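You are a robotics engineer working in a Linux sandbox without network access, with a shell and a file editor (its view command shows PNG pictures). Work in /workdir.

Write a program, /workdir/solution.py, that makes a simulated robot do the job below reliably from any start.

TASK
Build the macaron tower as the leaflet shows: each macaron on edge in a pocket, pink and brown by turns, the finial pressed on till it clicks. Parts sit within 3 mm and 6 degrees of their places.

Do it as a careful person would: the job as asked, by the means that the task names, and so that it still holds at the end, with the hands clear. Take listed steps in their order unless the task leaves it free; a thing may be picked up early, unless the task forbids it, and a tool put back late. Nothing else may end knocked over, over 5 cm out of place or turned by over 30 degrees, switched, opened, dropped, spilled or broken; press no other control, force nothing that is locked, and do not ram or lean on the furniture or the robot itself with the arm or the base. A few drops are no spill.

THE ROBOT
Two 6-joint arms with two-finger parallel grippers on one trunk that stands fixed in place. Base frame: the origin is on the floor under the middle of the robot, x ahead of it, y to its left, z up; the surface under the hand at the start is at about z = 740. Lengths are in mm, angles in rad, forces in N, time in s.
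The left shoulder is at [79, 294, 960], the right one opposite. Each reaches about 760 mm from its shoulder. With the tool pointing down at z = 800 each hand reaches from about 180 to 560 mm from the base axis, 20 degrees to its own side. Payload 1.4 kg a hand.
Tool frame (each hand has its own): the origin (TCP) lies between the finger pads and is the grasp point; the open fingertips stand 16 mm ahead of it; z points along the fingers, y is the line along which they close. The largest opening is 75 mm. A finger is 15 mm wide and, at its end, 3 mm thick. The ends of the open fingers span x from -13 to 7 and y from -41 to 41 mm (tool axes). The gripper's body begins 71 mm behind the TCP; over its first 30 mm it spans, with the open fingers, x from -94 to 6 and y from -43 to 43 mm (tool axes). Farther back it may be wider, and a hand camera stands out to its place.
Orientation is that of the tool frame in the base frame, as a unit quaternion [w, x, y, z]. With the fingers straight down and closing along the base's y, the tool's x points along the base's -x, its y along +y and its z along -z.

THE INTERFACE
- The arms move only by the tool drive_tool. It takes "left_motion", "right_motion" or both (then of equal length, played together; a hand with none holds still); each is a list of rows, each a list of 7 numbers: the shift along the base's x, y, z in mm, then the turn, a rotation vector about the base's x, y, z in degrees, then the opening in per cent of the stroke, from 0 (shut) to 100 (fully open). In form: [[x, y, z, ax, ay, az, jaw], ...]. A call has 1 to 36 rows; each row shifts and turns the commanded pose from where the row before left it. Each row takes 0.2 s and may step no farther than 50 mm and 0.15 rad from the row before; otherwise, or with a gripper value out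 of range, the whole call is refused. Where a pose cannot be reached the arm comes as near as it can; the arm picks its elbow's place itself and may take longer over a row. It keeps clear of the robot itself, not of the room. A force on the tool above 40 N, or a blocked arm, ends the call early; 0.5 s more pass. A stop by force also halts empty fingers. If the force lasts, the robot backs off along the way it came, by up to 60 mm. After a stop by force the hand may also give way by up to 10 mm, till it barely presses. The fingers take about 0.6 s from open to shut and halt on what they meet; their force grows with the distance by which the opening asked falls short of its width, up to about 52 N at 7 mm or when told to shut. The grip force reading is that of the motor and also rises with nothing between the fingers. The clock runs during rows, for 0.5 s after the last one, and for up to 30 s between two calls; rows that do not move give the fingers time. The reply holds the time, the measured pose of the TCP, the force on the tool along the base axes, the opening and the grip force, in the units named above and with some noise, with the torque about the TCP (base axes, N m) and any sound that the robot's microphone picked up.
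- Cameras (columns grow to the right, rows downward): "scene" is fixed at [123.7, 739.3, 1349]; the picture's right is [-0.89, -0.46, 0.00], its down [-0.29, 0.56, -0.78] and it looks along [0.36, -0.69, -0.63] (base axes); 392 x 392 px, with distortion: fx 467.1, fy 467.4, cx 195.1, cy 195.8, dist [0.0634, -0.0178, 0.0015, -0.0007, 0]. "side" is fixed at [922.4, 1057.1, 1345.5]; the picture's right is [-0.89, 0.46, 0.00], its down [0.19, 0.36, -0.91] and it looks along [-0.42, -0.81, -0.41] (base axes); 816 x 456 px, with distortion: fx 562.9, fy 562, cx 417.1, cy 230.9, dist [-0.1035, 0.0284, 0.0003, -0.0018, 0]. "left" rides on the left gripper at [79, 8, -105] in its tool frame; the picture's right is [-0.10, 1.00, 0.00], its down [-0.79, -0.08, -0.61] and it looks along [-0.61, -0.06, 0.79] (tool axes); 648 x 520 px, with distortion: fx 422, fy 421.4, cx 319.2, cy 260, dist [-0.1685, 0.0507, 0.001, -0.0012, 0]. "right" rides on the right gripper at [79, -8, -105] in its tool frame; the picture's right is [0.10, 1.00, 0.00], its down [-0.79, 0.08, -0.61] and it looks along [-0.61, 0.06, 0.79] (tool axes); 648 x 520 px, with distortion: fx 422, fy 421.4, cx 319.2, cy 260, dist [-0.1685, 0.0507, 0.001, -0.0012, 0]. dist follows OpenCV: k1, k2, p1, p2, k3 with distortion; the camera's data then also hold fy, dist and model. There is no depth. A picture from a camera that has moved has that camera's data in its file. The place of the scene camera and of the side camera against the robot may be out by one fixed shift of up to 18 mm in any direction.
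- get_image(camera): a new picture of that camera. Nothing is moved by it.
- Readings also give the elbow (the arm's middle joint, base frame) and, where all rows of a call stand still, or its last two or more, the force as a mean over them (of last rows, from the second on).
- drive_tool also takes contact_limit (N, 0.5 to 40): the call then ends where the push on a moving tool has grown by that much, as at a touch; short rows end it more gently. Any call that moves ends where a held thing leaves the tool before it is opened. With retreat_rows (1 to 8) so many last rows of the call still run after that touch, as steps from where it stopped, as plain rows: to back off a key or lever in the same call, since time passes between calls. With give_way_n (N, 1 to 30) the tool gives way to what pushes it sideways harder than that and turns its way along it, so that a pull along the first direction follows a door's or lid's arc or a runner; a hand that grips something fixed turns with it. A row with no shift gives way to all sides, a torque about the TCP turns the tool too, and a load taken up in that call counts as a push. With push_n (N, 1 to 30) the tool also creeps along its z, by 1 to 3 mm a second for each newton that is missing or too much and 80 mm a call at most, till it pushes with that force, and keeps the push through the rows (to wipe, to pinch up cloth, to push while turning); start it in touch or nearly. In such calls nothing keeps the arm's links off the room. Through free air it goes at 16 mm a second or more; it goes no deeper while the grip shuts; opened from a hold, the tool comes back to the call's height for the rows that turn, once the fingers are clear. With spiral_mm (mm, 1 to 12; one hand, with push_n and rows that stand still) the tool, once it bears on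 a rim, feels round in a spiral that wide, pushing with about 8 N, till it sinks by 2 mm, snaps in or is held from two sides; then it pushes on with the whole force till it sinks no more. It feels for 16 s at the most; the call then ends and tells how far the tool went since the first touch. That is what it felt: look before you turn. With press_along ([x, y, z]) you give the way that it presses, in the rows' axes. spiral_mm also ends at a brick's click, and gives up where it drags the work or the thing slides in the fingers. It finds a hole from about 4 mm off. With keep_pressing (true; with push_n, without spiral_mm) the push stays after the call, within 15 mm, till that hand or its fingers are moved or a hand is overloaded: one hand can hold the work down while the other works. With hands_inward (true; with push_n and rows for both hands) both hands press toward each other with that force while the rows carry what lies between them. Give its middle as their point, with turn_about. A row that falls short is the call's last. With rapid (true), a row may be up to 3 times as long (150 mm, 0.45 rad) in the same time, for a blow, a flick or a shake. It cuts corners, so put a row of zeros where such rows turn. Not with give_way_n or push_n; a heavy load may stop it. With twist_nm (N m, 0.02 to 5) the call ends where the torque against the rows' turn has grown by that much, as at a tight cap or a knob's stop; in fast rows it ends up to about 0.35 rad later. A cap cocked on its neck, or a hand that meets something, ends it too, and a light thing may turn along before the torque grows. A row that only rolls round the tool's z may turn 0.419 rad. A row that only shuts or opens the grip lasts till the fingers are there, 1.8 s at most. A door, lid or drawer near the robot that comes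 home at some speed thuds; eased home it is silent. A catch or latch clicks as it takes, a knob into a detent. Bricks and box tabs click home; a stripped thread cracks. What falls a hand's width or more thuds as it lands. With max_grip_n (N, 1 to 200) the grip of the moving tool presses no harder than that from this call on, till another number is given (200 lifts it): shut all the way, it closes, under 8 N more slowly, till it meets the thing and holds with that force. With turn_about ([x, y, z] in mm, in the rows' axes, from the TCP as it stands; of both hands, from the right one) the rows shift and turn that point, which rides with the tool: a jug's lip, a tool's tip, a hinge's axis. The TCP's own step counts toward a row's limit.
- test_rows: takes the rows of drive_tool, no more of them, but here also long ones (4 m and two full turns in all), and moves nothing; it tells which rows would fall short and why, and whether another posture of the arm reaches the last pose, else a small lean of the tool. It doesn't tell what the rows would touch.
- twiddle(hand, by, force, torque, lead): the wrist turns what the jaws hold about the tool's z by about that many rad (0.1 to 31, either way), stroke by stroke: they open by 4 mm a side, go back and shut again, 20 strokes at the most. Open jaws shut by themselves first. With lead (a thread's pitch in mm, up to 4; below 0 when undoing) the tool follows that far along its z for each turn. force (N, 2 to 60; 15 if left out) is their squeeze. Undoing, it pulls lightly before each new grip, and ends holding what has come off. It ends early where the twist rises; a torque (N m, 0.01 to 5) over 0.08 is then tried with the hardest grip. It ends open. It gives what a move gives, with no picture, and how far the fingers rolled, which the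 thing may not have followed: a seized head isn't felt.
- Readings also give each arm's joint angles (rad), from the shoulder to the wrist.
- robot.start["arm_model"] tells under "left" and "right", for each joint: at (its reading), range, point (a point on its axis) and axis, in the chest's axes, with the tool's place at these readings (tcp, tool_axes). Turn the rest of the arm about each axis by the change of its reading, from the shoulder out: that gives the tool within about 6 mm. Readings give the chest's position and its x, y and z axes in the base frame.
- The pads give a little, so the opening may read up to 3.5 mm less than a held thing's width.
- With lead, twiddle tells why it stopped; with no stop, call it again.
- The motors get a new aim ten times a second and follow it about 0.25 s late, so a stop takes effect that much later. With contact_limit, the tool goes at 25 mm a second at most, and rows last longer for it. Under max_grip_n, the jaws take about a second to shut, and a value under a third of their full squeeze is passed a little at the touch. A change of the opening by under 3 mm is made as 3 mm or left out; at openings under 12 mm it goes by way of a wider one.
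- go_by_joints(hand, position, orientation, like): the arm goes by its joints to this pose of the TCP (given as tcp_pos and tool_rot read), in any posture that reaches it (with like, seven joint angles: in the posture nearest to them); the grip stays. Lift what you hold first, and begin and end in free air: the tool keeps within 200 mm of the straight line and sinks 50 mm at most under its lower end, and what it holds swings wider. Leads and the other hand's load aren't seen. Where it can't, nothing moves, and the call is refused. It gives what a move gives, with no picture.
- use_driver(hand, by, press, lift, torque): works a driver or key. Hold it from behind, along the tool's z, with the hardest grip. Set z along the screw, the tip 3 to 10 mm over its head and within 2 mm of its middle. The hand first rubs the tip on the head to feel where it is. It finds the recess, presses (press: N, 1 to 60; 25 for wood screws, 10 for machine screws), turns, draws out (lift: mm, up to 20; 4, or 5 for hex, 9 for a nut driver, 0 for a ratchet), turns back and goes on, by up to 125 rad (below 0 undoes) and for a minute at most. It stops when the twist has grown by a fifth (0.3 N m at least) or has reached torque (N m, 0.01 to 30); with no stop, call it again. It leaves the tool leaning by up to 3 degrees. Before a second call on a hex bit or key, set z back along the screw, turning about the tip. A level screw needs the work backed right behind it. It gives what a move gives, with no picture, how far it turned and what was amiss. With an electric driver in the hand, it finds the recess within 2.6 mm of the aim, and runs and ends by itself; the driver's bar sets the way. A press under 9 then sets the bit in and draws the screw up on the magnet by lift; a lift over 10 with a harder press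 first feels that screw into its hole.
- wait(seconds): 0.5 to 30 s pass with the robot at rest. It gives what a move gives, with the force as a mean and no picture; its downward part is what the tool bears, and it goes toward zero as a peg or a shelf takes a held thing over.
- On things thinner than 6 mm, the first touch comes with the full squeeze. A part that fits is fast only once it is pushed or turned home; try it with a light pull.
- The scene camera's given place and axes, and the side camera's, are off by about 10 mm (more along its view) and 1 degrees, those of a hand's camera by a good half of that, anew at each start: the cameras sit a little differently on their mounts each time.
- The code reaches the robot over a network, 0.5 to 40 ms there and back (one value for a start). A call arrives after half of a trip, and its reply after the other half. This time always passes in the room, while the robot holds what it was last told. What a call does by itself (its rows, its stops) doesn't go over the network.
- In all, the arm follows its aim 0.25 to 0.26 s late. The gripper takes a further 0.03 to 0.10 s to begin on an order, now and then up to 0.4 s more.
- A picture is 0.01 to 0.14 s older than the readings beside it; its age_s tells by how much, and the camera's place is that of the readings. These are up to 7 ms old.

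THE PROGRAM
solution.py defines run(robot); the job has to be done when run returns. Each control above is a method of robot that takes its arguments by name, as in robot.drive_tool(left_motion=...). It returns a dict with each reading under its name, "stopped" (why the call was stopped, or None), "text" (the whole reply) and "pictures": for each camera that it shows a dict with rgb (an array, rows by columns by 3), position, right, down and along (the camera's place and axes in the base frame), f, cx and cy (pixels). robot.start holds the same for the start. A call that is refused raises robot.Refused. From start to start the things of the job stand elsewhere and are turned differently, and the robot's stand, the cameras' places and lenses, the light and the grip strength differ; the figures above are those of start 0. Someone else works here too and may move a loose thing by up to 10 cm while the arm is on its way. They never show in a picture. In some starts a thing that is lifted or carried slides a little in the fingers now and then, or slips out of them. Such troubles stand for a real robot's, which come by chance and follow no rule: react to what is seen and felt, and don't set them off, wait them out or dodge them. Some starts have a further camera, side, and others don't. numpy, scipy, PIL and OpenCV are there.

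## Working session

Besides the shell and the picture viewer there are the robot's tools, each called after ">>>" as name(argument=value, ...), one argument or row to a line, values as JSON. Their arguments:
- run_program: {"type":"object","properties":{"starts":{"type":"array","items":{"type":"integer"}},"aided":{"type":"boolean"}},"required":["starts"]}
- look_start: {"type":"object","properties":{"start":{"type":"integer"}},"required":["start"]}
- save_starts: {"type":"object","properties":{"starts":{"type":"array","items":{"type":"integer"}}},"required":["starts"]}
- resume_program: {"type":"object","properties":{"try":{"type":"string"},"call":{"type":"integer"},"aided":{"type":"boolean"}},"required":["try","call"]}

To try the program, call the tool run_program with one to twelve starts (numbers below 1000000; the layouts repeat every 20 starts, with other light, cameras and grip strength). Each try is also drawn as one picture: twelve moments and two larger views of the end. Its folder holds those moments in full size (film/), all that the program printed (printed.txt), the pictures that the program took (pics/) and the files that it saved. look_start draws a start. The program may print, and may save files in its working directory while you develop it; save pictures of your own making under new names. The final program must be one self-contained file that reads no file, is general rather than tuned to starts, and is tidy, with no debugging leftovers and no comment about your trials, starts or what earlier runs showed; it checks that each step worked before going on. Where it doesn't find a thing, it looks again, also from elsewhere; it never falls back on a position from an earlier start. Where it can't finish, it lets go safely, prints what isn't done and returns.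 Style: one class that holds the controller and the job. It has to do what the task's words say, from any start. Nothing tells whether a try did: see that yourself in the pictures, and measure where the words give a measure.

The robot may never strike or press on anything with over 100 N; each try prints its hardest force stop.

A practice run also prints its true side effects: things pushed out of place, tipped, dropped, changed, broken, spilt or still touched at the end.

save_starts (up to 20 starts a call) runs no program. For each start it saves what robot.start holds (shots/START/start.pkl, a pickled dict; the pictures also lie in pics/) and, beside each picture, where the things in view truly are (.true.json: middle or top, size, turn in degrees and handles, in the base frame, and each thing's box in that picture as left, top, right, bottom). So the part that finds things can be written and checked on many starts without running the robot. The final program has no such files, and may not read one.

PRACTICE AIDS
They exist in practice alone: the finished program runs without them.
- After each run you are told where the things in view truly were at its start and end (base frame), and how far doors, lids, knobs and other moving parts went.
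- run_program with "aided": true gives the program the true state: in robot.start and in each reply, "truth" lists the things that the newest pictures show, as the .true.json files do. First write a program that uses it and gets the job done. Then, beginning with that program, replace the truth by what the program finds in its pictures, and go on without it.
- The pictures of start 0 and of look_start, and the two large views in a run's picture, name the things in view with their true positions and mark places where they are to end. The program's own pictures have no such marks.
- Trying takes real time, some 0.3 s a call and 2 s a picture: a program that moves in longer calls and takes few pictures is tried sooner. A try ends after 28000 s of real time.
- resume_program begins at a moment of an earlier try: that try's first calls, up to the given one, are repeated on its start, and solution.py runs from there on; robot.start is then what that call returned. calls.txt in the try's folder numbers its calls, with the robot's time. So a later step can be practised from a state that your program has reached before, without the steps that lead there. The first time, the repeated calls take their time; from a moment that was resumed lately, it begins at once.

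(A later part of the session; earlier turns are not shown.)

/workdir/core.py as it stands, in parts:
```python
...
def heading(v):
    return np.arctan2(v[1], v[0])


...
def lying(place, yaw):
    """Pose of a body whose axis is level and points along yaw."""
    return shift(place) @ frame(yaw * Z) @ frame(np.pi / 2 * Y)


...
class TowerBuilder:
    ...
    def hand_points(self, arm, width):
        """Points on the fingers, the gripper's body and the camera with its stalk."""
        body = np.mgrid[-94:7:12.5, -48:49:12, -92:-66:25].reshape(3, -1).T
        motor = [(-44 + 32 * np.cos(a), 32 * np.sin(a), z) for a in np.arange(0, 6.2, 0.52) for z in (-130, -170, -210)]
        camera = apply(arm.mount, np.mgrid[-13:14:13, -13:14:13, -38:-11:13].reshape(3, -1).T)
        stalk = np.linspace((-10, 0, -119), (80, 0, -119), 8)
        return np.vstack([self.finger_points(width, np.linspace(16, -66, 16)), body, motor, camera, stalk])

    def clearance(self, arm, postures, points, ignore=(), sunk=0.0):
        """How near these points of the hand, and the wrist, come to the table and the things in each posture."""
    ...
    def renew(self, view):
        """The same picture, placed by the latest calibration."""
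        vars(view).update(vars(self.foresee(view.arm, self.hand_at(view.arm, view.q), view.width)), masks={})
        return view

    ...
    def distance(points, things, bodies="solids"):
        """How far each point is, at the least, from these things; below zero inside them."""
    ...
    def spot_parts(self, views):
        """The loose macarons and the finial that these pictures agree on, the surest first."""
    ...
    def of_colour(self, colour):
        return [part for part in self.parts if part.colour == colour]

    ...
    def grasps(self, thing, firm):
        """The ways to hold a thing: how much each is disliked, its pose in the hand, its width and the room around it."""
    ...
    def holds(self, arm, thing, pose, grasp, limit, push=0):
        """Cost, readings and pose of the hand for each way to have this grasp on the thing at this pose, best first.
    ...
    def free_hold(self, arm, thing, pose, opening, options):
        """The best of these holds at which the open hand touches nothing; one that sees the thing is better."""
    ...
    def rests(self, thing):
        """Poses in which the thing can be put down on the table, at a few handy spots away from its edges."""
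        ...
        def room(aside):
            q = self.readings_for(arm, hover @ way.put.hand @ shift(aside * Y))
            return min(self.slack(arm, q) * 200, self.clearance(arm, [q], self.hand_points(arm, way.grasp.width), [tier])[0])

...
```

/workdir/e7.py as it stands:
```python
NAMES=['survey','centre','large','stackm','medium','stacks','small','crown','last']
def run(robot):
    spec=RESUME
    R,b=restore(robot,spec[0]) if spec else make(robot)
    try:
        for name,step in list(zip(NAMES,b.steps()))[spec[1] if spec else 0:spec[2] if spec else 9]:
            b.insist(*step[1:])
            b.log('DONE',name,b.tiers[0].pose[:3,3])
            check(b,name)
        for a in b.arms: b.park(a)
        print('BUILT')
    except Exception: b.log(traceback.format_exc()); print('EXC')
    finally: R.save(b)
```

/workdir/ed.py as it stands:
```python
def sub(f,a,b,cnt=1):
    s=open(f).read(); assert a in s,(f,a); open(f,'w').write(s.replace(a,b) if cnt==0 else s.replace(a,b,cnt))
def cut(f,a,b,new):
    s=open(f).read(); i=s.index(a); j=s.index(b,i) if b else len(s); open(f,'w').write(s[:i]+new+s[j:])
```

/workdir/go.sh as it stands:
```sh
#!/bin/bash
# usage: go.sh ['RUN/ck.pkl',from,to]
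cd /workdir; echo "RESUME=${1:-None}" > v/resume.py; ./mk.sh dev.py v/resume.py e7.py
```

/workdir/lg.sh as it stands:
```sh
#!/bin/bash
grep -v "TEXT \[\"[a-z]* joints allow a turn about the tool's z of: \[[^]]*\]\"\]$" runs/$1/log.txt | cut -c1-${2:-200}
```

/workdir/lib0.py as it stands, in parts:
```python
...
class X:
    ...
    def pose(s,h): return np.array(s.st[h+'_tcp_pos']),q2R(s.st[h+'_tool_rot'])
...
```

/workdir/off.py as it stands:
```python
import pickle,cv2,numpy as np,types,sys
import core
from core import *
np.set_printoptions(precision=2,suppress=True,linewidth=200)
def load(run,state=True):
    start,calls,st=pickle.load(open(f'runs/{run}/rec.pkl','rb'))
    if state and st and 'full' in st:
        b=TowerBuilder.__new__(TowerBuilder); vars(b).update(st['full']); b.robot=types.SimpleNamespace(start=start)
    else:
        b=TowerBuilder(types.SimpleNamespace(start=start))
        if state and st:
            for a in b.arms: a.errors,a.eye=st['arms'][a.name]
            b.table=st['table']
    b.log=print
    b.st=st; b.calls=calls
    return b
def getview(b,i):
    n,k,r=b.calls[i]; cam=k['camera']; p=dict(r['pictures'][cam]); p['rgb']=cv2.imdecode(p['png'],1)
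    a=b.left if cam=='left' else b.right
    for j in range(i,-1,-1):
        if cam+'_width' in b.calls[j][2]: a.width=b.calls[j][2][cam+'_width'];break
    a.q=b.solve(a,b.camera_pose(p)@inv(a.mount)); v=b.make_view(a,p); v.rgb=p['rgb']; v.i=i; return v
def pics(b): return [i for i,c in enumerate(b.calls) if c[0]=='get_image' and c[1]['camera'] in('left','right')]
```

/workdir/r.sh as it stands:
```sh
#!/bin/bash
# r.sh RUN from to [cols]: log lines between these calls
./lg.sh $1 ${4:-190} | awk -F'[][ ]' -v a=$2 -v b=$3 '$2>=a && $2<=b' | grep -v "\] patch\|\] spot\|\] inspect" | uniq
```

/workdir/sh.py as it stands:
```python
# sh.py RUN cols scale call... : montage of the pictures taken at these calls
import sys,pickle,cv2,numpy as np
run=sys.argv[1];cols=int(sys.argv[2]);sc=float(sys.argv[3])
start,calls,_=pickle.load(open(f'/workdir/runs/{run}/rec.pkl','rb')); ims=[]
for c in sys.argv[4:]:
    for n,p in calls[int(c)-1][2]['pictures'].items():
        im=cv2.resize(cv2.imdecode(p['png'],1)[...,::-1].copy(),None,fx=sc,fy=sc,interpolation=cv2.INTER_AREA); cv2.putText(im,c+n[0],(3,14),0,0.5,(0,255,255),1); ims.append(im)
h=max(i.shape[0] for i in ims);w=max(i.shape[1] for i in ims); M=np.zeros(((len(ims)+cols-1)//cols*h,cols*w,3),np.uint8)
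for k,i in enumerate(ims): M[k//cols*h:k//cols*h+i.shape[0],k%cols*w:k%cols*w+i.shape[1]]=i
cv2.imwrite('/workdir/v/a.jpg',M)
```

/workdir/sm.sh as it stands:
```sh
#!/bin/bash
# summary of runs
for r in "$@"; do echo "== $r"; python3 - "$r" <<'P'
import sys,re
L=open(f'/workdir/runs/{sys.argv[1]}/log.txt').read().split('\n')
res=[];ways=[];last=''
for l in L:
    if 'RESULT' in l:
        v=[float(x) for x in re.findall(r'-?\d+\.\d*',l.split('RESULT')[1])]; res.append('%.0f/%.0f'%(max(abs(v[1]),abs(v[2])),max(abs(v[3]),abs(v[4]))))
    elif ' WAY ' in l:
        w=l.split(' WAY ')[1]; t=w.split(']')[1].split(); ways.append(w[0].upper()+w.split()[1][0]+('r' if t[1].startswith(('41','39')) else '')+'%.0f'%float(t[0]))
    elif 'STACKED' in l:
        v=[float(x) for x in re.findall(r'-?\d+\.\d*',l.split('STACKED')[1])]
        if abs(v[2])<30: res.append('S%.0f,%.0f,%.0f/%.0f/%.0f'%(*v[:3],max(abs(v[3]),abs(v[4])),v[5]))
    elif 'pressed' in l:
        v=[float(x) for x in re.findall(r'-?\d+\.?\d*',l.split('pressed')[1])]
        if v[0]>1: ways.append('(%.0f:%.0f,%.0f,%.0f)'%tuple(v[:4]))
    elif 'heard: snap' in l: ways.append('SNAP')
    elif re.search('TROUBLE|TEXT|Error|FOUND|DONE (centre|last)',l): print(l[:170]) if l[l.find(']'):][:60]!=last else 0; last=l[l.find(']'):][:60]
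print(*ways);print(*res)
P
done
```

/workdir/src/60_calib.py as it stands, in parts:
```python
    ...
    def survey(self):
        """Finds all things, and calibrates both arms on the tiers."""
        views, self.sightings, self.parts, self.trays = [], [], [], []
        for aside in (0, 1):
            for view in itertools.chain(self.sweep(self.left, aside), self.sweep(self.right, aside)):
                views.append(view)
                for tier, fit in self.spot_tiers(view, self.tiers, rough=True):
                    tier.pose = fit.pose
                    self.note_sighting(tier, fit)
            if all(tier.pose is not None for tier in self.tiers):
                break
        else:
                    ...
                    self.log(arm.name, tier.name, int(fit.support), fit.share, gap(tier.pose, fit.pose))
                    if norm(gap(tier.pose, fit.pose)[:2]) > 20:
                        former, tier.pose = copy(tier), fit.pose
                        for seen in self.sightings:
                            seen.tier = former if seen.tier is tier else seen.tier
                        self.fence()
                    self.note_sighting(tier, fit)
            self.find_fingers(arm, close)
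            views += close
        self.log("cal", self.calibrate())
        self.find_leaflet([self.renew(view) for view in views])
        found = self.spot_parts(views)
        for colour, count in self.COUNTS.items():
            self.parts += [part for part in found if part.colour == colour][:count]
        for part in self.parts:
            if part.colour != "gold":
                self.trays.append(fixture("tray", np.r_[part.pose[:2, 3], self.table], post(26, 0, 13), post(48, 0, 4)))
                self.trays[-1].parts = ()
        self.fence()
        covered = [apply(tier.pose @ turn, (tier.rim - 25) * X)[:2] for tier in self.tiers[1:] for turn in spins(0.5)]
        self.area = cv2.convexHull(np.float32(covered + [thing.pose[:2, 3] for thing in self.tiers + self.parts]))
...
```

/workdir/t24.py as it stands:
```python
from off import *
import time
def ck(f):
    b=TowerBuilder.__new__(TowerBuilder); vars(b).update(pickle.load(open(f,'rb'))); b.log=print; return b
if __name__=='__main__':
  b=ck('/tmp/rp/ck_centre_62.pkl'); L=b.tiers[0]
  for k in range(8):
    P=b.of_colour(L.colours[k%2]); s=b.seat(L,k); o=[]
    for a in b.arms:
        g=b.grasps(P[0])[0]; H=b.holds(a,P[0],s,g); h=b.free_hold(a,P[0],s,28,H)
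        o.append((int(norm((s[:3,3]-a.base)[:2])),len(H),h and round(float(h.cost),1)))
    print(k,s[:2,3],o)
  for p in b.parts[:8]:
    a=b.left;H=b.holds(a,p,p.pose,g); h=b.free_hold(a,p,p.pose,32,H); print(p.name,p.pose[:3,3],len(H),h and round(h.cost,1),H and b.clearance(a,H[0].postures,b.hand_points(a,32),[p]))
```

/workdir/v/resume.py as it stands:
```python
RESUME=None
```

View /workdir/v/a.jpg

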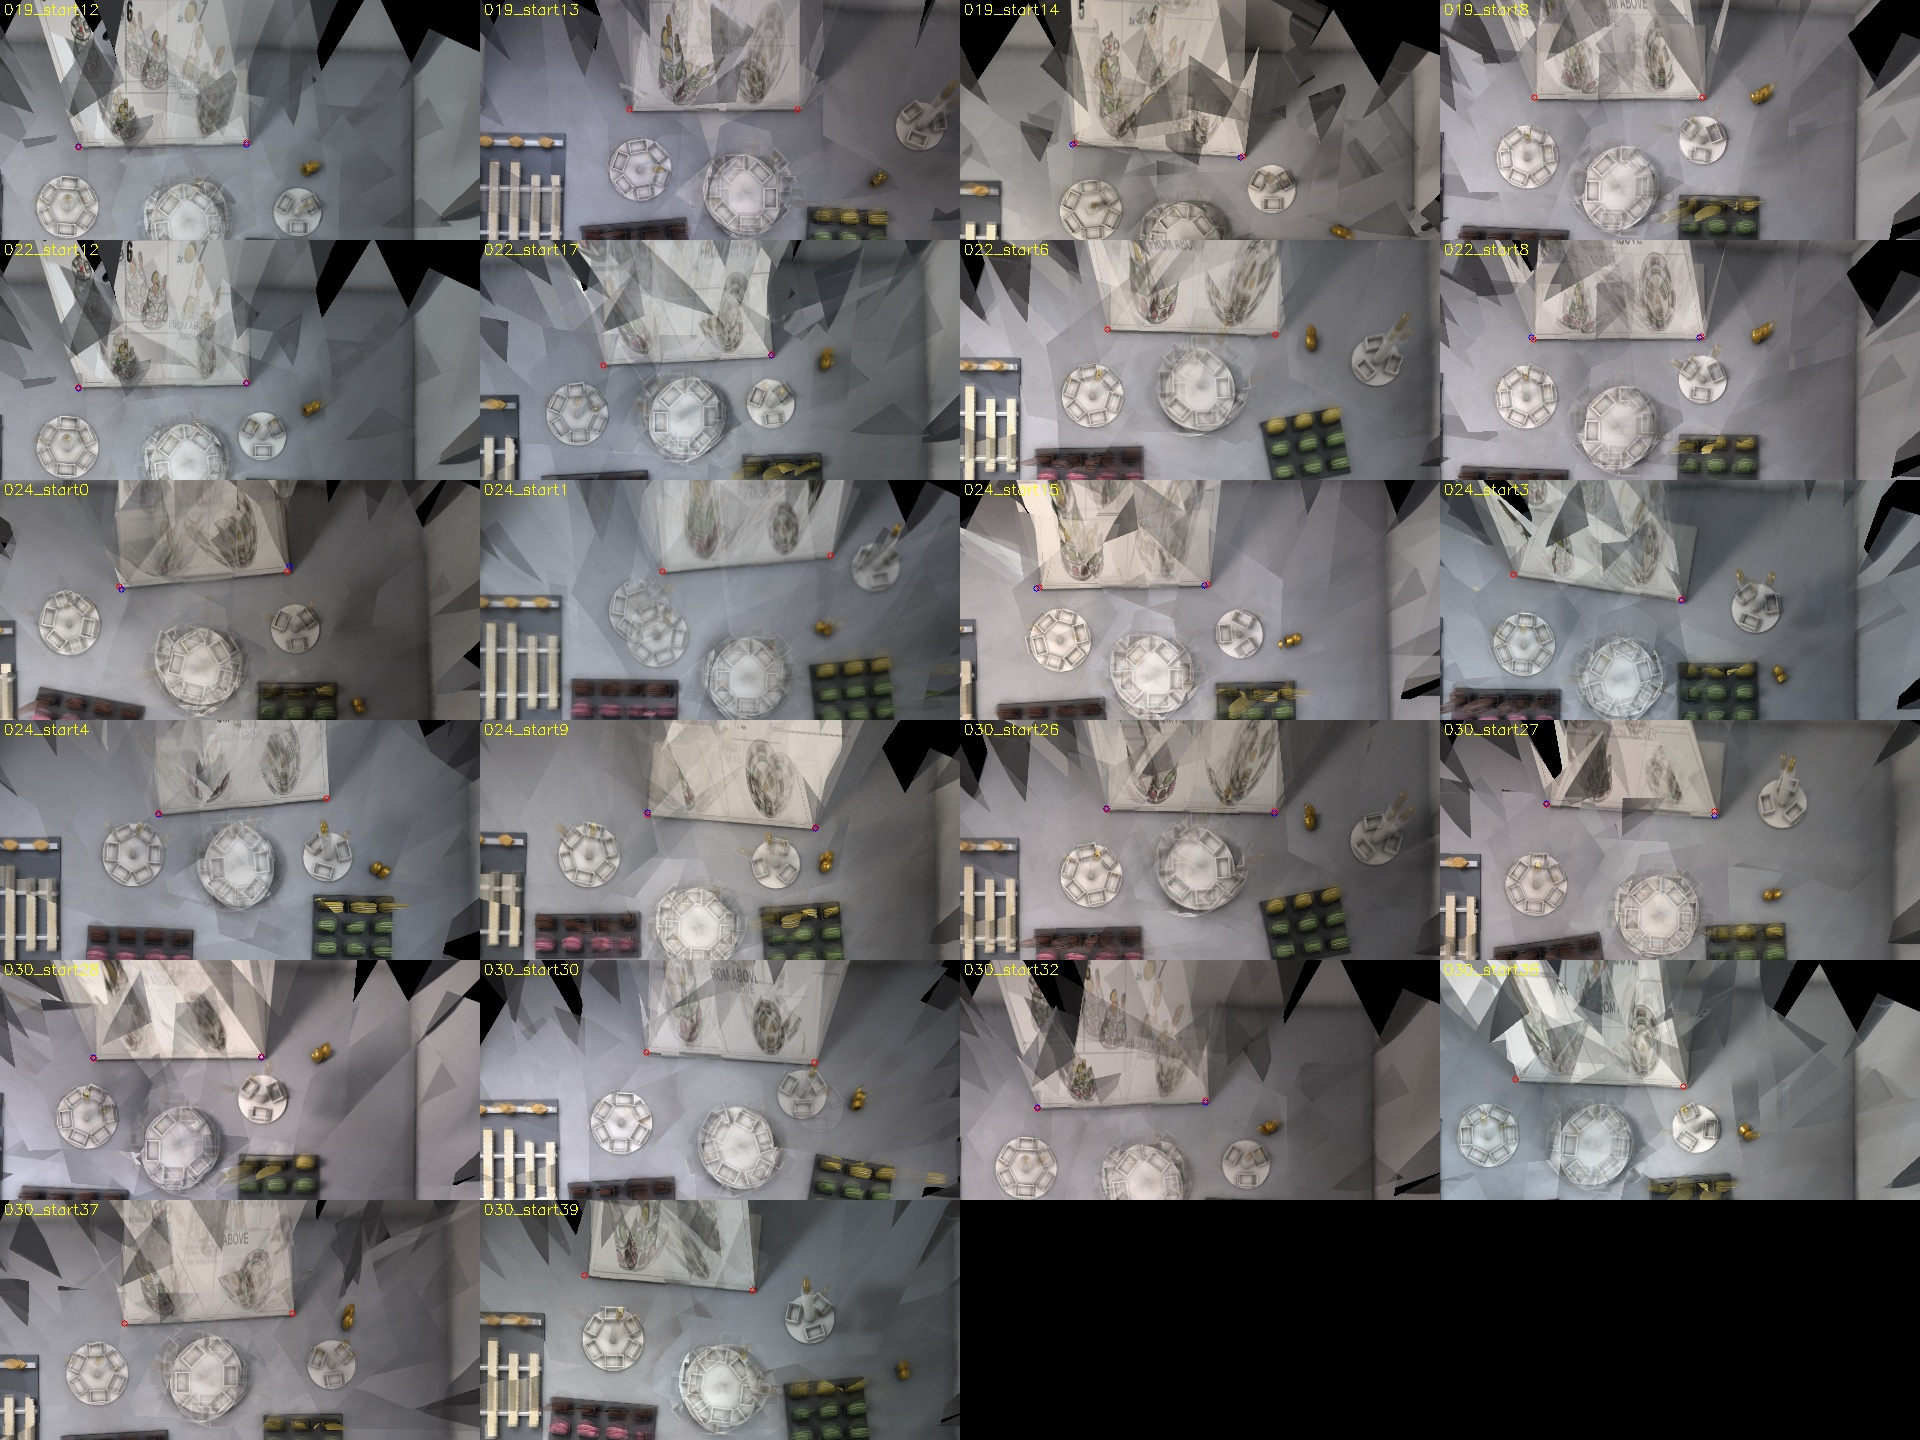

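```bash
cd /workdir && cat > /tmp/p1.py <<'E'
from ed import *
sub('src/60_calib.py','''        views, self.sightings, self.parts, self.trays = [], [], [], []
''','''        views, closer, self.sightings, self.parts, self.trays = [], [], [], [], []
''')
sub('src/60_calib.py','''            views += close
''','''            closer += close
''')
sub('src/60_calib.py','''        found = self.spot_parts(views)
''','''        found = self.spot_parts(views + [self.renew(view) for view in closer])
''')
E
PYTHONPATH=/workdir python3 /tmp/p1.py; ./r.sh 030_start39 470 560 | cut -c1-220 | head -60; ls runs/030_start39
```

```text
[471 p108 832s] refit finial 97 1.00 [-4.94  0.93  5.75 -0.12  0.58 -0.53]
[476 p108 839s] took finial [-0.62 -0.57 -2.31  0.01 -0.24 -0.01] 23.40 12.20
[478 p109 843s] held finial 51 1.00 [ 1.26  0.04 -1.07  0.08  0.38 -0.04] 23.40
[485 p110 850s] refit finial 98 1.00 [ 1.8   1.76  0.12 -0.95 -1.57 -0.21]
[485 p110 850s] WAY right finial [ 512.08 -148.47  754.84] 12.31 23.50 [ 0.33  0.65  2.12 -0.44  1.55 -0.  ] [-0.01  1.07  1.39  0.7   0.75  1.54] False False
[487 p111 860s] refit finial 83 1.00 [-3.08  0.05 -2.13 -0.12  0.34 -0.11]
[492 p111 868s] took finial [ 2.47  1.13  1.4   0.   -0.49 -0.06] 23.00 16.30
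[494 p112 875s] held finial 33 0.80 [ 0.18  0.2   1.02 -0.29  0.46 -1.18] 23.00
[501 p113 884s] refit finial 11 0.31 [ -1.83 -13.03   1.27   0.72   1.2    0.08]
[503 p114 891s] TROUBLE no hand can bring a finial to its place
[505 p115 906s] TROUBLE no hand can bring a finial to its place
[507 p116 923s] TROUBLE no hand can bring a finial to its place
[509 p117 940s] TROUBLE no hand can bring a finial to its place
[511 p118 956s] TROUBLE no hand can bring a finial to its place
[513 p119 969s] TROUBLE no hand can bring a finial to its place
[515 p120 983s] TROUBLE no hand can bring a finial to its place
[517 p121 999s] TROUBLE no hand can bring a finial to its place
[519 p122 1016s] TROUBLE no hand can bring a finial to its place
[521 p123 1035s] TROUBLE no hand can bring a finial to its place
[521 p123 1035s] Traceback (most recent call last):
calls.txt
ck_centre_63.pkl
ck_large_233.pkl
ck_medium_382.pkl
ck_overm_245.pkl
ck_overs_392.pkl
ck_small_469.pkl
ck_stackm_257.pkl
ck_stacks_404.pkl
ck_survey_49.pkl
film
film.png
log.txt
pics
printed.txt
rec.pkl
solution.py
```

```bash
cd /workdir && grep -a "^\[469\|^\[503\|^\[505" runs/030_start39/log.txt | cut -c1-220; python3 sh.py 030_start39 4 0.7 471 478 485 487 494 501 503 505
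```

```text
[469 p107 807s] refit small tier 74 1.00 [ 0.24  0.57 -0.95 -0.04 -0.28  0.38]
[469 p107 807s] examine yellow macaron [(89, 1.0), (39, 0.37), (61, 0.65)]
[469 p107 807s] RESULT [-0.72 -1.25 -1.45] [-0.31 -0.04]
[469 p107 807s] DONE small [420.84 -28.81 768.12]
[469 p107 807s] WAY right finial [ 518.89 -502.07  748.91] 2.73 23.50 [-0.41  1.07  1.08  0.77  1.39 -0.61] [ 0.33  0.95  1.29  0.64  1.55 -0.01] False False
[503 p114 891s] patch brown 285 [ 414.43 -105.73  791.11] [0.06 1.   0.02] 29.68 None
[503 p114 891s] patch pink 295 [362.58 -79.8  791.87] [0.13 0.99 0.07] 13.52 None
[503 p114 891s] patch yellow 299 [ 505.13 -129.75  759.57] [0.86 0.09 0.51] 27.00 0.92
[503 p114 891s] patch gold 299 [ 509.08 -122.5   751.  ] [-0.11  0.99  0.  ] 82.63 0.94
[503 p114 891s] patch green 330 [377.08 -67.77 848.73] [0.79 0.61 0.  ] 25.11 None
[503 p114 891s] patch green 334 [432.5  -83.16 843.86] [-0.28  0.69  0.67] 23.19 None
[503 p114 891s] patch gold 397 [395.89 -64.68 895.71] [ 0.75  0.66 -0.03] 14.94 None
[503 p114 891s] patch yellow 532 [788.97  -8.81 764.51] [ 0.99 -0.1  -0.11] 62.40 0.32
[503 p114 891s] patch gold 532 [785.75 -10.54 765.32] [-0.24  0.75  0.62] 36.77 0.35
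[503 p114 891s] TROUBLE no hand can bring a finial to its place
[505 p115 906s] patch brown 269 [ 413.89 -104.83  790.48] [0.04 0.83 0.56] 32.16 None
[505 p115 906s] patch gold 282 [ 508.71 -122.07  747.88] [-0.13  0.99  0.04] 109.67 0.94
[505 p115 906s] patch green 303 [432.23 -82.81 843.86] [-0.34  0.62  0.71] 20.26 None
[505 p115 906s] patch green 308 [378.43 -66.94 847.7 ] [0.82 0.34 0.45] 21.95 None
[505 p115 906s] TROUBLE no hand can bring a finial to its place
```

View /workdir/v/a.jpg

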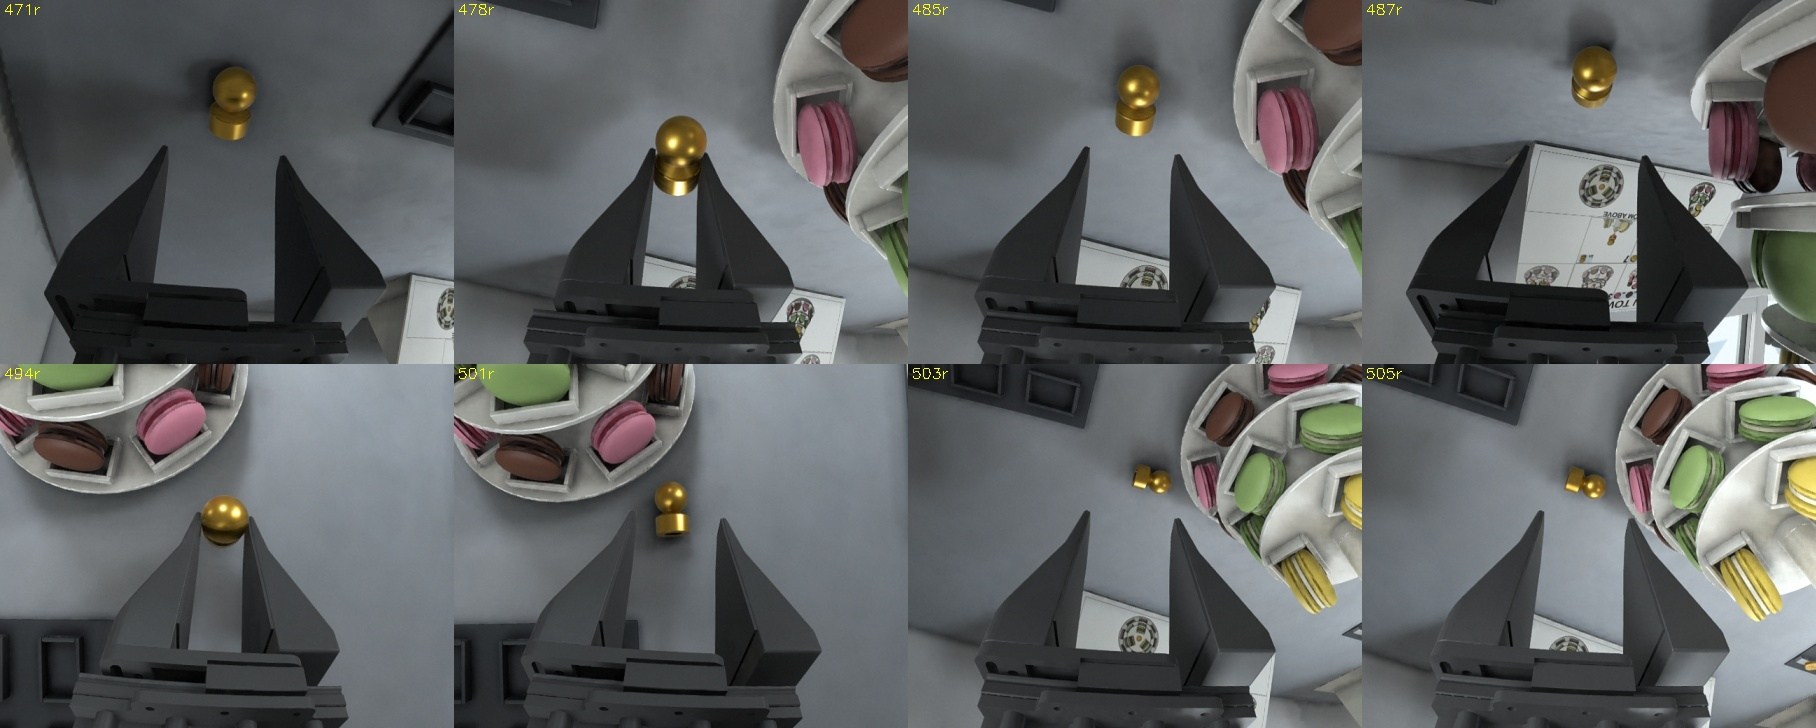

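```bash
cd /workdir && ./go.sh && cat > t55.py <<'E'
from t24 import *
b=ck('runs/030_start39/ck_small_469.pkl'); b.leaflet=b.room[0]
F=b.of_colour('gold')[0]; F.pose=lying(np.array([508.7,-122.1,b.table+10]),heading([-0.13,0.99]))
print(b.tiers[0].pose[:3,3], b.distance(F.pose[None,:3,3],b.tower))
n=0
for arm in b.arms:
  for g in b.grasps(F,False):
    H=b.holds(arm,F,F.pose,g,45)
    if not H: continue
    pts=b.hand_points(arm,g.width+2*g.play)
    for h in H[:3]:
        r=b.clearance(arm,h.postures,pts,[F],0)
        if r[0]>-3: print(arm.name,g.dislike,g.width,'%.1f'%h.cost,h.postures[0],h.hand[:3,2],r); n+=1
print(n)
print([r[:3,3] for r in b.rests(F)][::4])
E
python3 t55.py | tail -40
```

```text
right 0 23.5 0.8 [0.14 1.05 1.27 0.82 1.15 1.57] [-0.05  0.38 -0.92] [ 1.11 17.06]
right 0.8 23.5 0.8 [0.13 1.05 1.27 0.83 1.15 1.56] [-0.05  0.38 -0.92] [ 1.11 19.7 ]
right 0.5 23.5 0.8 [0.17 1.04 1.28 0.8  1.15 1.6 ] [-0.05  0.38 -0.92] [1.11 9.46]
right 2 23.5 2.8 [0.18 1.28 0.81 1.19 1.17 1.24] [-0.18  0.34 -0.92] [ 1.11 11.09]
right 2 23.5 1.9 [0.19 0.89 1.6  0.49 1.18 2.  ] [ 0.08  0.37 -0.92] [1.11 7.99]
right 0.7 23.5 0.8 [0.13 1.05 1.27 0.83 1.15 1.56] [-0.05  0.38 -0.92] [ 2.   19.76]
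right 1.5 23.5 0.8 [0.12 1.05 1.27 0.83 1.15 1.55] [-0.05  0.38 -0.92] [ 2.   22.42]
right 1.2 23.5 0.8 [0.16 1.04 1.27 0.81 1.15 1.59] [-0.05  0.38 -0.92] [ 2.   10.72]
right 2.7 23.5 2.9 [0.18 1.28 0.79 1.2  1.17 1.23] [-0.18  0.34 -0.92] [ 2.   12.55]
right 2.7 23.5 1.8 [0.18 0.88 1.61 0.49 1.18 1.99] [ 0.08  0.37 -0.92] [2.   8.89]
right 0 23.5 0.4 [0.18 1.02 1.27 0.84 1.28 1.61] [-0.03  0.26 -0.97] [ 0.92 17.57]
right 0.8 23.5 0.4 [0.17 1.02 1.27 0.84 1.28 1.6 ] [-0.03  0.26 -0.97] [ 0.92 18.96]
right 0.5 23.5 0.4 [0.21 1.02 1.27 0.83 1.28 1.64] [-0.03  0.26 -0.97] [-0.22  9.04]
right 0.7 23.5 0.4 [0.17 1.02 1.27 0.84 1.28 1.6 ] [-0.03  0.26 -0.97] [ 2.2  18.92]
right 1.5 23.5 0.4 [0.17 1.02 1.27 0.85 1.28 1.6 ] [-0.03  0.26 -0.97] [ 2.2  20.31]
right 1.2 23.5 0.4 [0.21 1.02 1.27 0.84 1.28 1.64] [-0.03  0.26 -0.97] [ 1.31 10.93]
right 2.7 23.5 1.6 [0.21 1.2  0.91 1.11 1.29 1.28] [-0.12  0.23 -0.97] [-1.08 12.58]
right 0 23.5 0.2 [0.22 1.   1.25 0.87 1.41 1.65] [-0.02  0.13 -0.99] [-1.06  9.67]
right 0.8 23.5 0.2 [0.22 1.   1.25 0.87 1.41 1.65] [-0.02  0.13 -0.99] [-0.18 10.  ]
right 0.5 23.5 0.2 [0.26 1.01 1.24 0.87 1.41 1.69] [-0.02  0.13 -0.99] [-2.09  3.2 ]
right 0.7 23.5 0.2 [0.22 1.   1.25 0.88 1.41 1.65] [-0.02  0.13 -0.99] [ 0.31 10.93]
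right 1.5 23.5 0.2 [0.21 1.   1.25 0.88 1.41 1.64] [-0.02  0.13 -0.99] [ 1.49 11.5 ]
right 1.2 23.5 0.2 [0.25 1.01 1.24 0.88 1.41 1.68] [-0.02  0.13 -0.99] [-0.9   3.81]
right 3 40.69244288238296 2.2 [0.33 1.23 0.78 1.14 1.54 0.6 ] [ 0.  0. -1.] [1.   8.63]
right 3.7 40.69244288238296 2.5 [0.33 1.24 0.75 1.16 1.54 0.6 ] [ 0.  0. -1.] [ 3.   10.96]
right 0 23.5 0.4 [0.32 1.02 1.17 0.97 1.67 1.75] [ 0.02 -0.13 -0.99] [-0.77  1.06]
right 0.8 23.5 0.4 [0.31 1.02 1.18 0.97 1.67 1.74] [ 0.02 -0.13 -0.99] [-0.76  2.45]
right 2 23.5 0.5 [0.35 1.05 1.1  0.97 1.67 1.43] [ 0.06 -0.12 -0.99] [-1.21 -5.36]
right 3 40.69244288238296 0.6 [0.35 1.07 1.08 0.89 1.62 0.63] [ 0.13 -0.04 -0.99] [0.03 4.4 ]
right 0.7 23.5 0.4 [0.31 1.01 1.17 0.98 1.67 1.74] [ 0.02 -0.13 -0.99] [-1.7   2.08]
right 1.5 23.5 0.4 [0.31 1.01 1.18 0.97 1.67 1.74] [ 0.02 -0.13 -0.99] [-1.72  2.18]
right 2.7 23.5 0.5 [0.35 1.05 1.1  0.97 1.67 1.42] [ 0.06 -0.12 -0.99] [-1.56 -4.35]
right 3.7 40.69244288238296 0.6 [0.35 1.07 1.06 0.91 1.62 0.62] [ 0.13 -0.04 -0.99] [2.   6.72]
right 2 23.5 1.0 [0.4  1.04 1.13 0.95 1.8  1.47] [ 0.12 -0.23 -0.97] [-2.94 -4.27]
right 3 40.69244288238296 0.7 [0.38 0.96 1.29 0.68 1.71 0.64] [ 0.25 -0.07 -0.97] [-2.31  3.32]
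right 2.7 23.5 1.0 [0.39 1.03 1.13 0.96 1.8  1.47] [ 0.12 -0.23 -0.97] [-3.   -3.44]
right 3.7 40.69244288238296 0.7 [0.38 0.96 1.28 0.69 1.71 0.64] [ 0.25 -0.07 -0.97] [0.11 2.97]
right 3.7 40.69244288238296 1.7 [0.41 0.87 1.47 0.5  1.79 0.65] [ 0.37 -0.11 -0.92] [-1.75  0.97]
98
[array([520.  , 230.  , 760.39]), array([ 510.  , -150.  ,  760.39]), array([570.  ,   0.  , 760.39]), array([510.  , 160.  , 760.39]), array([ 560.  , -270.  ,  760.39]), array([510.  ,  90.  , 760.39])]
```

```bash
cd /workdir && cat > t55.py <<'E'
from t24 import *
b=load('030_start39'); b.leaflet=b.room[0]; print([(m.name,m.pose[:3,3]) for m in b.missing], [p.pose[:3,3] for p in b.of_colour('gold')],len(b.parts),len(b.tower))
F=b.missing[-1]; b.parts.append(F); print(F.pose, b.room[1].pose[:3,3]-[1e6,0,0])
n=0
for arm in b.arms:
  for g in b.grasps(F,False):
    H=b.holds(arm,F,F.pose,g,45)
    h=H and b.free_hold(arm,F,F.pose,g.width+2*g.play,H)
    if h: print(arm.name,g.dislike,g.width,'%.1f'%h.cost,h.postures[0],h.hand[:3,2]); n+=1
print(n)
R=list(b.rests(F)); print([r[:3,3] for r in R][::4])
print([(p.name,p.pose[:3,3]) for p in b.things if p not in b.tower and p.name!='tray'])
E
python3 t55.py | tail -40
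```

```text
[('finial', array([ 509.35, -120.73,  750.3 ]))] [] 17 20
[[  -0.02   -0.99   -0.13  509.35]
 [   0.04   -0.13    0.99 -120.73]
 [  -1.      0.02    0.05  750.3 ]
 [   0.      0.      0.      1.  ]] [546.78   0.   741.29]
right 0.7 23.5 2.4 [ 0.3   0.98  1.25  0.83  1.12 -1.4 ] [-0.06  0.42 -0.91]
right 1.5 23.5 2.4 [ 0.29  0.98  1.25  0.83  1.12 -1.4 ] [-0.06  0.42 -0.91]
right 0.7 23.5 3.9 [ 0.25  0.98  1.28  0.81  0.98 -1.44] [-0.07  0.54 -0.84]
right 1.5 23.5 4.0 [ 0.25  0.98  1.28  0.81  0.98 -1.45] [-0.07  0.54 -0.84]
right 1.2 23.5 4.2 [ 0.28  0.98  1.27  0.79  0.99 -1.4 ] [-0.07  0.54 -0.84]
right 0.7 23.5 6.0 [ 0.21  0.99  1.29  0.8   0.85 -1.49] [-0.08  0.64 -0.76]
right 1.5 23.5 6.0 [ 0.2   0.99  1.29  0.8   0.85 -1.5 ] [-0.08  0.64 -0.76]
right 1.2 23.5 5.8 [ 0.24  0.99  1.29  0.77  0.85 -1.45] [-0.08  0.64 -0.76]
right 2.7 23.5 8.6 [ 0.21  0.84  1.67  0.22  0.81 -0.99] [ 0.15  0.72 -0.68]
right 2.7 23.5 2.8 [0.13 0.92 1.66 0.36 1.   1.97] [ 0.1   0.53 -0.84]
right 2.7 23.5 2.2 [0.17 0.9  1.6  0.48 1.13 1.98] [ 0.08  0.42 -0.91]
right 0 23.5 1.0 [0.17 1.03 1.26 0.83 1.23 1.6 ] [-0.04  0.3  -0.95]
right 0.8 23.5 1.1 [0.16 1.03 1.26 0.83 1.23 1.59] [-0.04  0.3  -0.95]
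right 0.5 23.5 0.8 [0.2  1.03 1.26 0.82 1.23 1.63] [-0.04  0.3  -0.95]
right 0.7 23.5 1.0 [0.16 1.03 1.26 0.84 1.23 1.59] [-0.04  0.3  -0.95]
right 1.5 23.5 1.1 [0.15 1.03 1.26 0.84 1.23 1.58] [-0.04  0.3  -0.95]
right 1.2 23.5 0.6 [0.19 1.03 1.26 0.83 1.23 1.62] [-0.04  0.3  -0.95]
right 2.7 23.5 1.8 [0.21 0.9  1.53 0.59 1.26 2.01] [ 0.05  0.3  -0.95]
right 0 23.5 0.8 [0.21 1.02 1.25 0.86 1.36 1.64] [-0.02  0.18 -0.98]
right 0.8 23.5 0.7 [0.2  1.01 1.25 0.86 1.36 1.63] [-0.02  0.18 -0.98]
right 0.7 23.5 0.4 [0.2  1.01 1.25 0.86 1.36 1.63] [-0.02  0.18 -0.98]
right 1.5 23.5 0.3 [0.2  1.01 1.25 0.86 1.36 1.63] [-0.02  0.18 -0.98]
22
[]
[('finial', array([ 509.35, -120.73,  750.3 ])), ('crossbar', array([-999834.,       0.,       0.])), ('shoulder', array([ 60. , 300. , 919.1])), ('shoulder', array([  60. , -300. ,  919.1])), ('wall', array([       0.  , -1000410.  ,      741.29])), ('leaflet', array([1000546.78,       0.  ,     741.29]))]
```

```bash
cd /workdir && ./r.sh 030_start30 186 216 | cut -c1-200; echo; ./r.sh 030_start37 128 150 | cut -c1-200; echo;  ./r.sh 030_start37 460 482 | cut -c1-200
```

```text
[189 p49 346s] took brown macaron [ 0.33 -0.59 -1.32 -0.04 -0.01 -0.13] 21.10 6.60
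[191 p50 350s] refit large tier 76 1.00 [-0.38 -2.32 -0.62 -0.03 -0.53  0.05]
[191 p50 350s] held brown macaron 38 0.88 [-2.11  0.    0.03 -0.1  -0.78  0.53] 21.10
[195 p51 354s] refit large tier 61 0.87 [ 1.11 -0.15  0.19 -0.31  0.39 -0.04]
[195 p51 354s] held brown macaron 38 0.88 [-0.06 -0.01  0.1   0.11 -0.46 -0.01] 21.10
[202 p52 361s] refit large tier 106 0.99 [-0.25  0.    2.2  -0.07 -0.41  0.09]
[202 p52 361s] examine brown macaron [(93, 0.93), (37, 0.37), (42, 0.42)]
[202 p52 361s] RESULT [-0.9   1.17 -0.95] [2.52 1.01]
[202 p52 361s] TROUBLE no hand can bring a pink macaron to its place
[204 p53 387s] WAY left pink macaron [324.61  93.65 766.01] 0.10 22.00 [ 0.75  0.62  1.86  0.66  1.54 -0.75] [0.75 0.7  1.59 0.81 1.55 1.41] False False
[206 p54 392s] refit pink macaron 98 1.00 [-2.1  -3.94  1.19  0.01 -0.59 -0.25]
[211 p54 399s] took pink macaron [-0.8  -0.86 -1.14  0.08  0.12 -0.29] 21.10 6.30
[213 p55 404s] refit large tier 135 0.99 [ 0.82  2.25 -3.08 -0.1   0.44  0.01]
[213 p55 404s] held pink macaron 45 0.94 [-0.92  0.09  0.05 -0.42 -1.89  0.47] 21.10

[129 p38 267s] refit large tier 128 1.00 [-0.08 -2.56 -0.09  0.01 -0.44 -0.01]
[129 p38 267s] held pink macaron 42 0.98 [-1.23 -0.22  1.29 -0.42 -2.53  0.05] 20.90
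[133 p39 271s] refit large tier 96 0.94 [-0.2   0.23  0.16 -0.03  0.03 -0.04]
[133 p39 271s] held pink macaron 42 0.98 [-0.11  0.01  0.09  0.02  0.36 -0.33] 20.90
[140 p40 278s] refit large tier 115 0.97 [-0.79  0.6   1.1   0.17  0.06 -0.05]
[140 p40 278s] examine pink macaron [(91, 0.94), (43, 0.42), (45, 0.43)]
[140 p40 278s] RESULT [-1.16 -0.15 -0.05] [0.47 0.81]
[140 p40 278s] TROUBLE no hand can bring a brown macaron to its place
[142 p41 311s] WAY left brown macaron [348.39 162.33 763.74] 5.76 41.00 [0.47 0.41 2.22 0.29 1.7  0.52] [ 0.67  1.06  0.93  0.83  1.51 -0.13] False False
[144 p42 319s] refit brown macaron 96 0.89 [-1.   -0.24  2.36  0.12 -2.79 -0.72]
[149 p42 326s] took brown macaron [-0.04 -0.72 -0.13 -0.11  0.09  0.08] 40.60 4.50

[460 p104 793s] took yellow macaron [ 0.95 -1.24 -0.21 -0.24 -0.06 -0.19] 21.10 7.70
[462 p105 799s] refit small tier 56 0.98 [ 0.63  1.82 -0.33  0.02 -0.01  0.14]
[462 p105 799s] held yellow macaron 42 0.95 [-1.43  0.19  1.2  -0.38 -2.09 -0.7 ] 21.10
[466 p106 803s] refit small tier 46 0.92 [-0.56  0.58  0.08  0.2  -0.22 -0.04]
[466 p106 803s] held yellow macaron 41 0.98 [-0.04  0.05  0.09 -0.27 -1.51 -0.22] 21.10
[473 p107 810s] refit small tier 39 0.93 [-0.56 -0.45 -0.39 -0.58  0.21  0.  ]
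[473 p107 810s] examine yellow macaron [(100, 0.97), (30, 0.27), (43, 0.39)]
[473 p107 810s] RESULT [ 0.06  0.15 -0.71] [-0.3  -0.66]
[473 p107 810s] TROUBLE no hand can bring a yellow macaron to its place
[475 p108 843s] WAY right yellow macaron [ 383.35 -140.74  765.21] 0.93 22.00 [ 0.55  0.7   1.74  0.8   1.58 -0.99] [ 0.87  0.7   1.23  1.25  1.85 -1.67] False False
[477 p109 854s] refit yellow macaron 97 0.99 [-1.79  1.23  1.11  0.02 -1.18  0.02]
[482 p109 862s] took yellow macaron [-0.48  0.88 -0.42  0.34 -0.01  0.12] 20.90 6.40
```

```bash
cd /workdir && ./sm.sh 030_start36 | cut -c1-400; ./r.sh 030_start36 84 112 | cut -c1-200; echo;  ./r.sh 030_start36 135 160 | cut -c1-200
```

```text
== 030_start36
[49 p22 106s] FOUND 18 [array([477.6 , 163.6 , 767.21]), array([510.76, 429.95, 745.21]), array([528.02, -88.84, 745.21]), array([ 512.47, -214.25,  749.08])] 741.21
[60 p24 139s] DONE centre [424.79 142.38 767.53]
[101 p32 201s] TROUBLE the brown macaron doesn't stand in its pocket
[127 p39 241s] TROUBLE the brown macaron isn't where it was
[149 p44 274s] TROUBLE the brown macaron doesn't stand in its pocket
[471 p109 766s] TEXT ['stopped in row 5 (left hand): the held thing left the tool; the commanded pose is now the measured one']
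[471 p109 766s] TROUBLE the left arm was stopped: stopped in row 5 (left hand): the held thing left the tool; the commanded pose is now the measured one
[484 p111 815s] TEXT ['heard: thud, thud, thud', 'stopped in row 23 (left hand): the held thing left the tool; the commanded pose is now the measured one']
[484 p111 815s] TROUBLE the left arm was stopped: stopped in row 23 (left hand): the held thing left the tool; the commanded pose is now the measured one
[527 p130 1049s] TROUBLE a yellow macaron is missing
[600 p162 1495s] TROUBLE no hand can bring a yellow macaron to its place
[651 p185 1799s] TROUBLE a yellow macaron is missing
[779 p241 2607s] TROUBLE the yellow macaron isn't where it was
    raise RuntimeError(f"the {thing.name} isn't where it was")
RuntimeError: the yellow macaron isn't where it was
Ll0 Lb0 Lb0 Lb0 Lbr4 Lb0 Lp0 Lp0 Lp0 Lp0 Lm0 (7:0,2,1) Lg0 Lg0 Lg0 Lg0 Lg1 Lgr4 Ls11 Ls0 (7:1,1,0) Ly1 Ly1 Ly4 Lyr12 Ry9 Ry11
2/1 1/0 2/1 0/1 1/0 2/2 1/1 0/1 3/2 0/1 1/1 2/1 2/1 S-1,1,2/1/0 1/1 2/0 2/1 2/1 2/0 0/0 1/1 1/2 2/1 3/1 1/1 3/1 S-1,-1,-0/0/0 2/0 2/0
[88 p29 185s] took brown macaron [-0.48 -0.3  -1.09 -0.05  0.2  -0.06] 21.40 4.50
[90 p30 191s] refit large tier 95 0.96 [ 1.01 -0.9  -1.54  0.23  0.01 -0.18]
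[90 p30 191s] held brown macaron 43 1.00 [-0.24 -0.28  0.01 -0.02 -1.93 -0.2 ] 21.40
[94 p31 195s] refit large tier 62 0.84 [-0.63 -1.18  0.25  0.08 -0.06 -0.22]
[94 p31 195s] held brown macaron 44 0.98 [-0.11 -0.02  0.15 -0.24 -0.03 -0.19] 21.40
[101 p32 201s] refit large tier 105 0.97 [-0.11 -0.15  1.42  0.01  0.03 -0.01]
[101 p32 201s] examine brown macaron [(65, 0.66), (32, 0.3), (38, 0.37)]
[101 p32 201s] TROUBLE the brown macaron doesn't stand in its pocket
[103 p33 204s] WAY left brown macaron [324.08 282.57 762.87] 0.48 22.00 [ 0.22  0.39  2.29  0.47  1.57 -1.16] [ 0.59  0.5   1.95  0.67  1.57 -1.03] False False
[105 p34 211s] refit brown macaron 98 1.00 [-0.19 -1.61  4.36  0.01 -0.69 -0.43]
[110 p34 218s] took brown macaron [ 0.31 -0.41 -0.65 -0.13  0.13 -0.31] 21.40 5.00
[112 p35 221s] refit large tier 101 0.93 [-0.5  -0.84 -1.24 -0.28 -0.03  0.11]
[112 p35 221s] held brown macaron 41 0.93 [-2.6  -0.21  0.93 -0.08  0.33  0.28] 21.40

[136 p41 258s] took brown macaron [-0.13  0.32 -0.83  0.01 -0.18 -0.13] 21.10 6.50
[138 p42 263s] refit large tier 108 0.95 [ 0.35  0.36 -0.25  0.5   0.04 -0.16]
[138 p42 263s] held brown macaron 39 0.89 [-1.81 -0.24  1.29 -0.34  1.74  0.21] 21.10
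[142 p43 267s] refit large tier 77 0.80 [ 0.21  0.79 -0.14  0.25 -0.06  0.34]
[142 p43 267s] held brown macaron 42 0.98 [-0.07 -0.02  0.1   0.    0.78 -0.12] 21.10
[149 p44 274s] refit large tier 125 0.94 [ 0.22  0.37  1.03 -0.27  0.   -0.03]
[149 p44 274s] examine brown macaron [(70, 0.71), (44, 0.43), (57, 0.55)]
[149 p44 274s] TROUBLE the brown macaron doesn't stand in its pocket
[151 p45 276s] WAY left pink macaron [268.09 272.42 764.54] 0.35 22.00 [ 0.33  0.22  2.53  0.36  1.58 -1.05] [ 0.61  0.83  1.41  0.84  1.7  -1.79] False False
[153 p46 284s] refit pink macaron 99 1.00 [ 0.59 -0.7   2.63  0.19 -0.14 -0.19]
[158 p46 291s] took pink macaron [ 0.15  0.12 -1.36 -0.01  0.08 -0.65] 21.10 6.30
[160 p47 296s] refit large tier 143 0.96 [-1.55 -2.38 -2.1  -0.39  0.16 -0.32]
[160 p47 296s] held pink macaron 43 0.94 [-0.87 -0.25  2.74  0.13 -0.58  0.68] 21.10
```

```bash
cd /workdir && grep -a "WAY.*yellow\|took yellow" runs/030_start36/log.txt | cut -c1-170; grep -a "patch yellow" runs/030_start36/log.txt | awk '$(NF-1)>50' | cut -c1-150 | tail -22; grep -a "WAY" runs/030_start28/log.txt | tail -5 | cut -c1-150
```

```text
[423 p100 693s] WAY left yellow macaron [381.94 -77.21 766.71] 1.13 22.00 [ 0.86  0.99  1.15  0.76  1.42 -0.58] [0.45 0.65 1.22 1.15 1.63 0.68] False False
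[430 p101 704s] took yellow macaron [ 0.51 -1.05 -0.98 -0.11 -0.02  0.07] 21.40 2.90
[443 p104 721s] WAY left yellow macaron [377.5   -9.52 765.12] 0.88 22.00 [ 0.83  1.01  1.13  0.99  1.56 -0.62] [ 0.34  0.64  1.24  1.14  1.5  -0.47] False False
[450 p105 735s] took yellow macaron [ 0.42 -0.32  0.44 -0.04 -0.07 -0.62] 21.10 6.00
[463 p108 752s] WAY left yellow macaron [ 388.88 -144.37  764.29] 3.83 22.00 [ 0.91  1.14  0.88  0.75  1.37 -0.5 ] [ 0.53  0.39  1.63  1.11  1.57 -1.34] False False
[470 p109 763s] took yellow macaron [ 0.12 -1.39 -0.68 -0.38 -0.2  -0.37] 21.10 5.80
[475 p110 778s] WAY left yellow macaron [ 394.69 -138.73  763.64] 11.91 41.00 [ 1.18  1.17  1.16  0.57  2.29 -1.83] [ 0.43 -0.07  2.3   0.16  1.62  0.11] False False
[483 p111 809s] took yellow macaron [ 0.18  1.58  4.48  1.08 -0.55 -0.25] 41.60 1.80
[776 p240 2576s] WAY right yellow macaron [594.96  44.21 762.8 ] 9.20 22.00 [0.68 1.21 0.88 0.29 2.02 0.5 ] [0.9  0.83 1.51 0.74 1.45 1.65] False False
[793 p247 2693s] WAY right yellow macaron [596.48  43.59 762.33] 11.20 22.00 [0.68 1.22 0.86 0.31 2.03 0.51] [1.   0.84 1.45 0.82 1.71 1.76] False False
[645 p182 1779s] patch yellow 467 [669.6   47.26 761.83] [ 0.78  0.62 -0.04] 57.42 0.28
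[647 p183 1783s] patch yellow 537 [689.59  53.39 767.16] [0.96 0.26 0.03] 71.46 0.27
[656 p187 1836s] patch yellow 462 [428.65 106.15 903.25] [-0.22  0.98  0.02] 77.00 None
[662 p189 1878s] patch yellow 469 [454.97 168.21 900.8 ] [0.74 0.68 0.02] 55.00 None
[668 p192 1923s] patch yellow 491 [672.47  27.04 764.44] [0.05 0.78 0.62] 70.26 0.37
[672 p194 1947s] patch yellow 556 [425.73 105.59 905.36] [-0.45 -0.74  0.5 ] 55.19 None
[686 p200 2045s] patch yellow 503 [673.48  39.42 770.12] [ 0.99 -0.09 -0.05] 71.99 0.25
[699 p206 2110s] patch yellow 537 [705.52  57.72 754.49] [-0.04 -0.11  0.99] 59.22 0.29
[706 p209 2140s] patch yellow 469 [455.15 167.91 899.33] [ 0.75  0.66 -0.01] 69.00 None
[706 p209 2140s] patch yellow 485 [428.84 105.3  901.93] [-0.26  0.96  0.03] 55.00 None
[708 p210 2163s] patch yellow 461 [429.26 106.28 902.64] [-0.23  0.97  0.02] 73.15 None
[720 p215 2258s] patch yellow 496 [675.69  26.52 762.29] [-0.95  0.29  0.07] 85.27 0.39
[724 p217 2279s] patch yellow 559 [425.66 106.96 904.65] [-0.2   0.98  0.02] 70.16 None
[738 p223 2363s] patch yellow 503 [685.88  36.79 763.22] [-0.33 -0.67  0.67] 59.72 0.23
[751 p229 2418s] patch yellow 537 [690.59  53.85 766.92] [0.98 0.22 0.05] 62.99 0.27
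[758 p232 2446s] patch yellow 469 [455.48 168.85 900.27] [ 0.75  0.66 -0.  ] 51.00 None
[758 p232 2446s] patch yellow 485 [430.19 105.41 901.44] [-0.25  0.97  0.02] 55.19 None
[760 p233 2465s] patch yellow 462 [428.29 106.62 903.32] [-0.23  0.97  0.03] 86.00 None
[772 p238 2551s] patch yellow 495 [675.7   26.92 762.94] [-0.95  0.31  0.06] 90.61 0.35
[776 p240 2576s] patch yellow 558 [594.96  44.21 762.8 ] [-0.03  1.    0.01] 50.06 1.00
[789 p245 2666s] patch yellow 497 [674.2   26.83 763.32] [-0.45  0.88  0.18] 110.03 0.38
[793 p247 2693s] patch yellow 559 [596.48  43.59 762.33] [-0.01  1.    0.01] 57.91 1.00
[124 p36 242s] WAY left brown macaron [356.09 396.28 762.58] 0.53 22.00 [-0.46  0.54  2.03  0.62  1.55  1.08] [0.37 0.67 1.67 0.83 1.54 0.09] False Fa
[144 p40 270s] WAY left pink macaron [300.6  395.68 765.77] 0.09 22.00 [-0.54  0.38  2.28  0.51  1.54  0.99] [0.58 0.89 1.27 1.01 1.54 1.08] False Fal
[164 p44 297s] WAY left pink macaron [304.2  462.41 763.97] 0.11 22.00 [-0.72  0.51  2.09  0.58  1.54  0.82] [0.37 0.47 2.02 0.69 1.54 0.86] False Fal
[184 p48 325s] WAY left pink macaron [294.26 265.26 763.52] 0.30 22.00 [ 0.31  0.29  2.44  0.43  1.55 -1.31] [ 0.48  0.84  1.37  0.97  1.54 -0.59] Fal
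[246 p73 530s] WAY left pink macaron [299.66 346.98 762.73] 0.81 22.00 [-0.39  0.32  2.41  0.41  1.51  1.02] [ 0.45  0.74  1.54  0.79  1.47 -0.62] Fal
```

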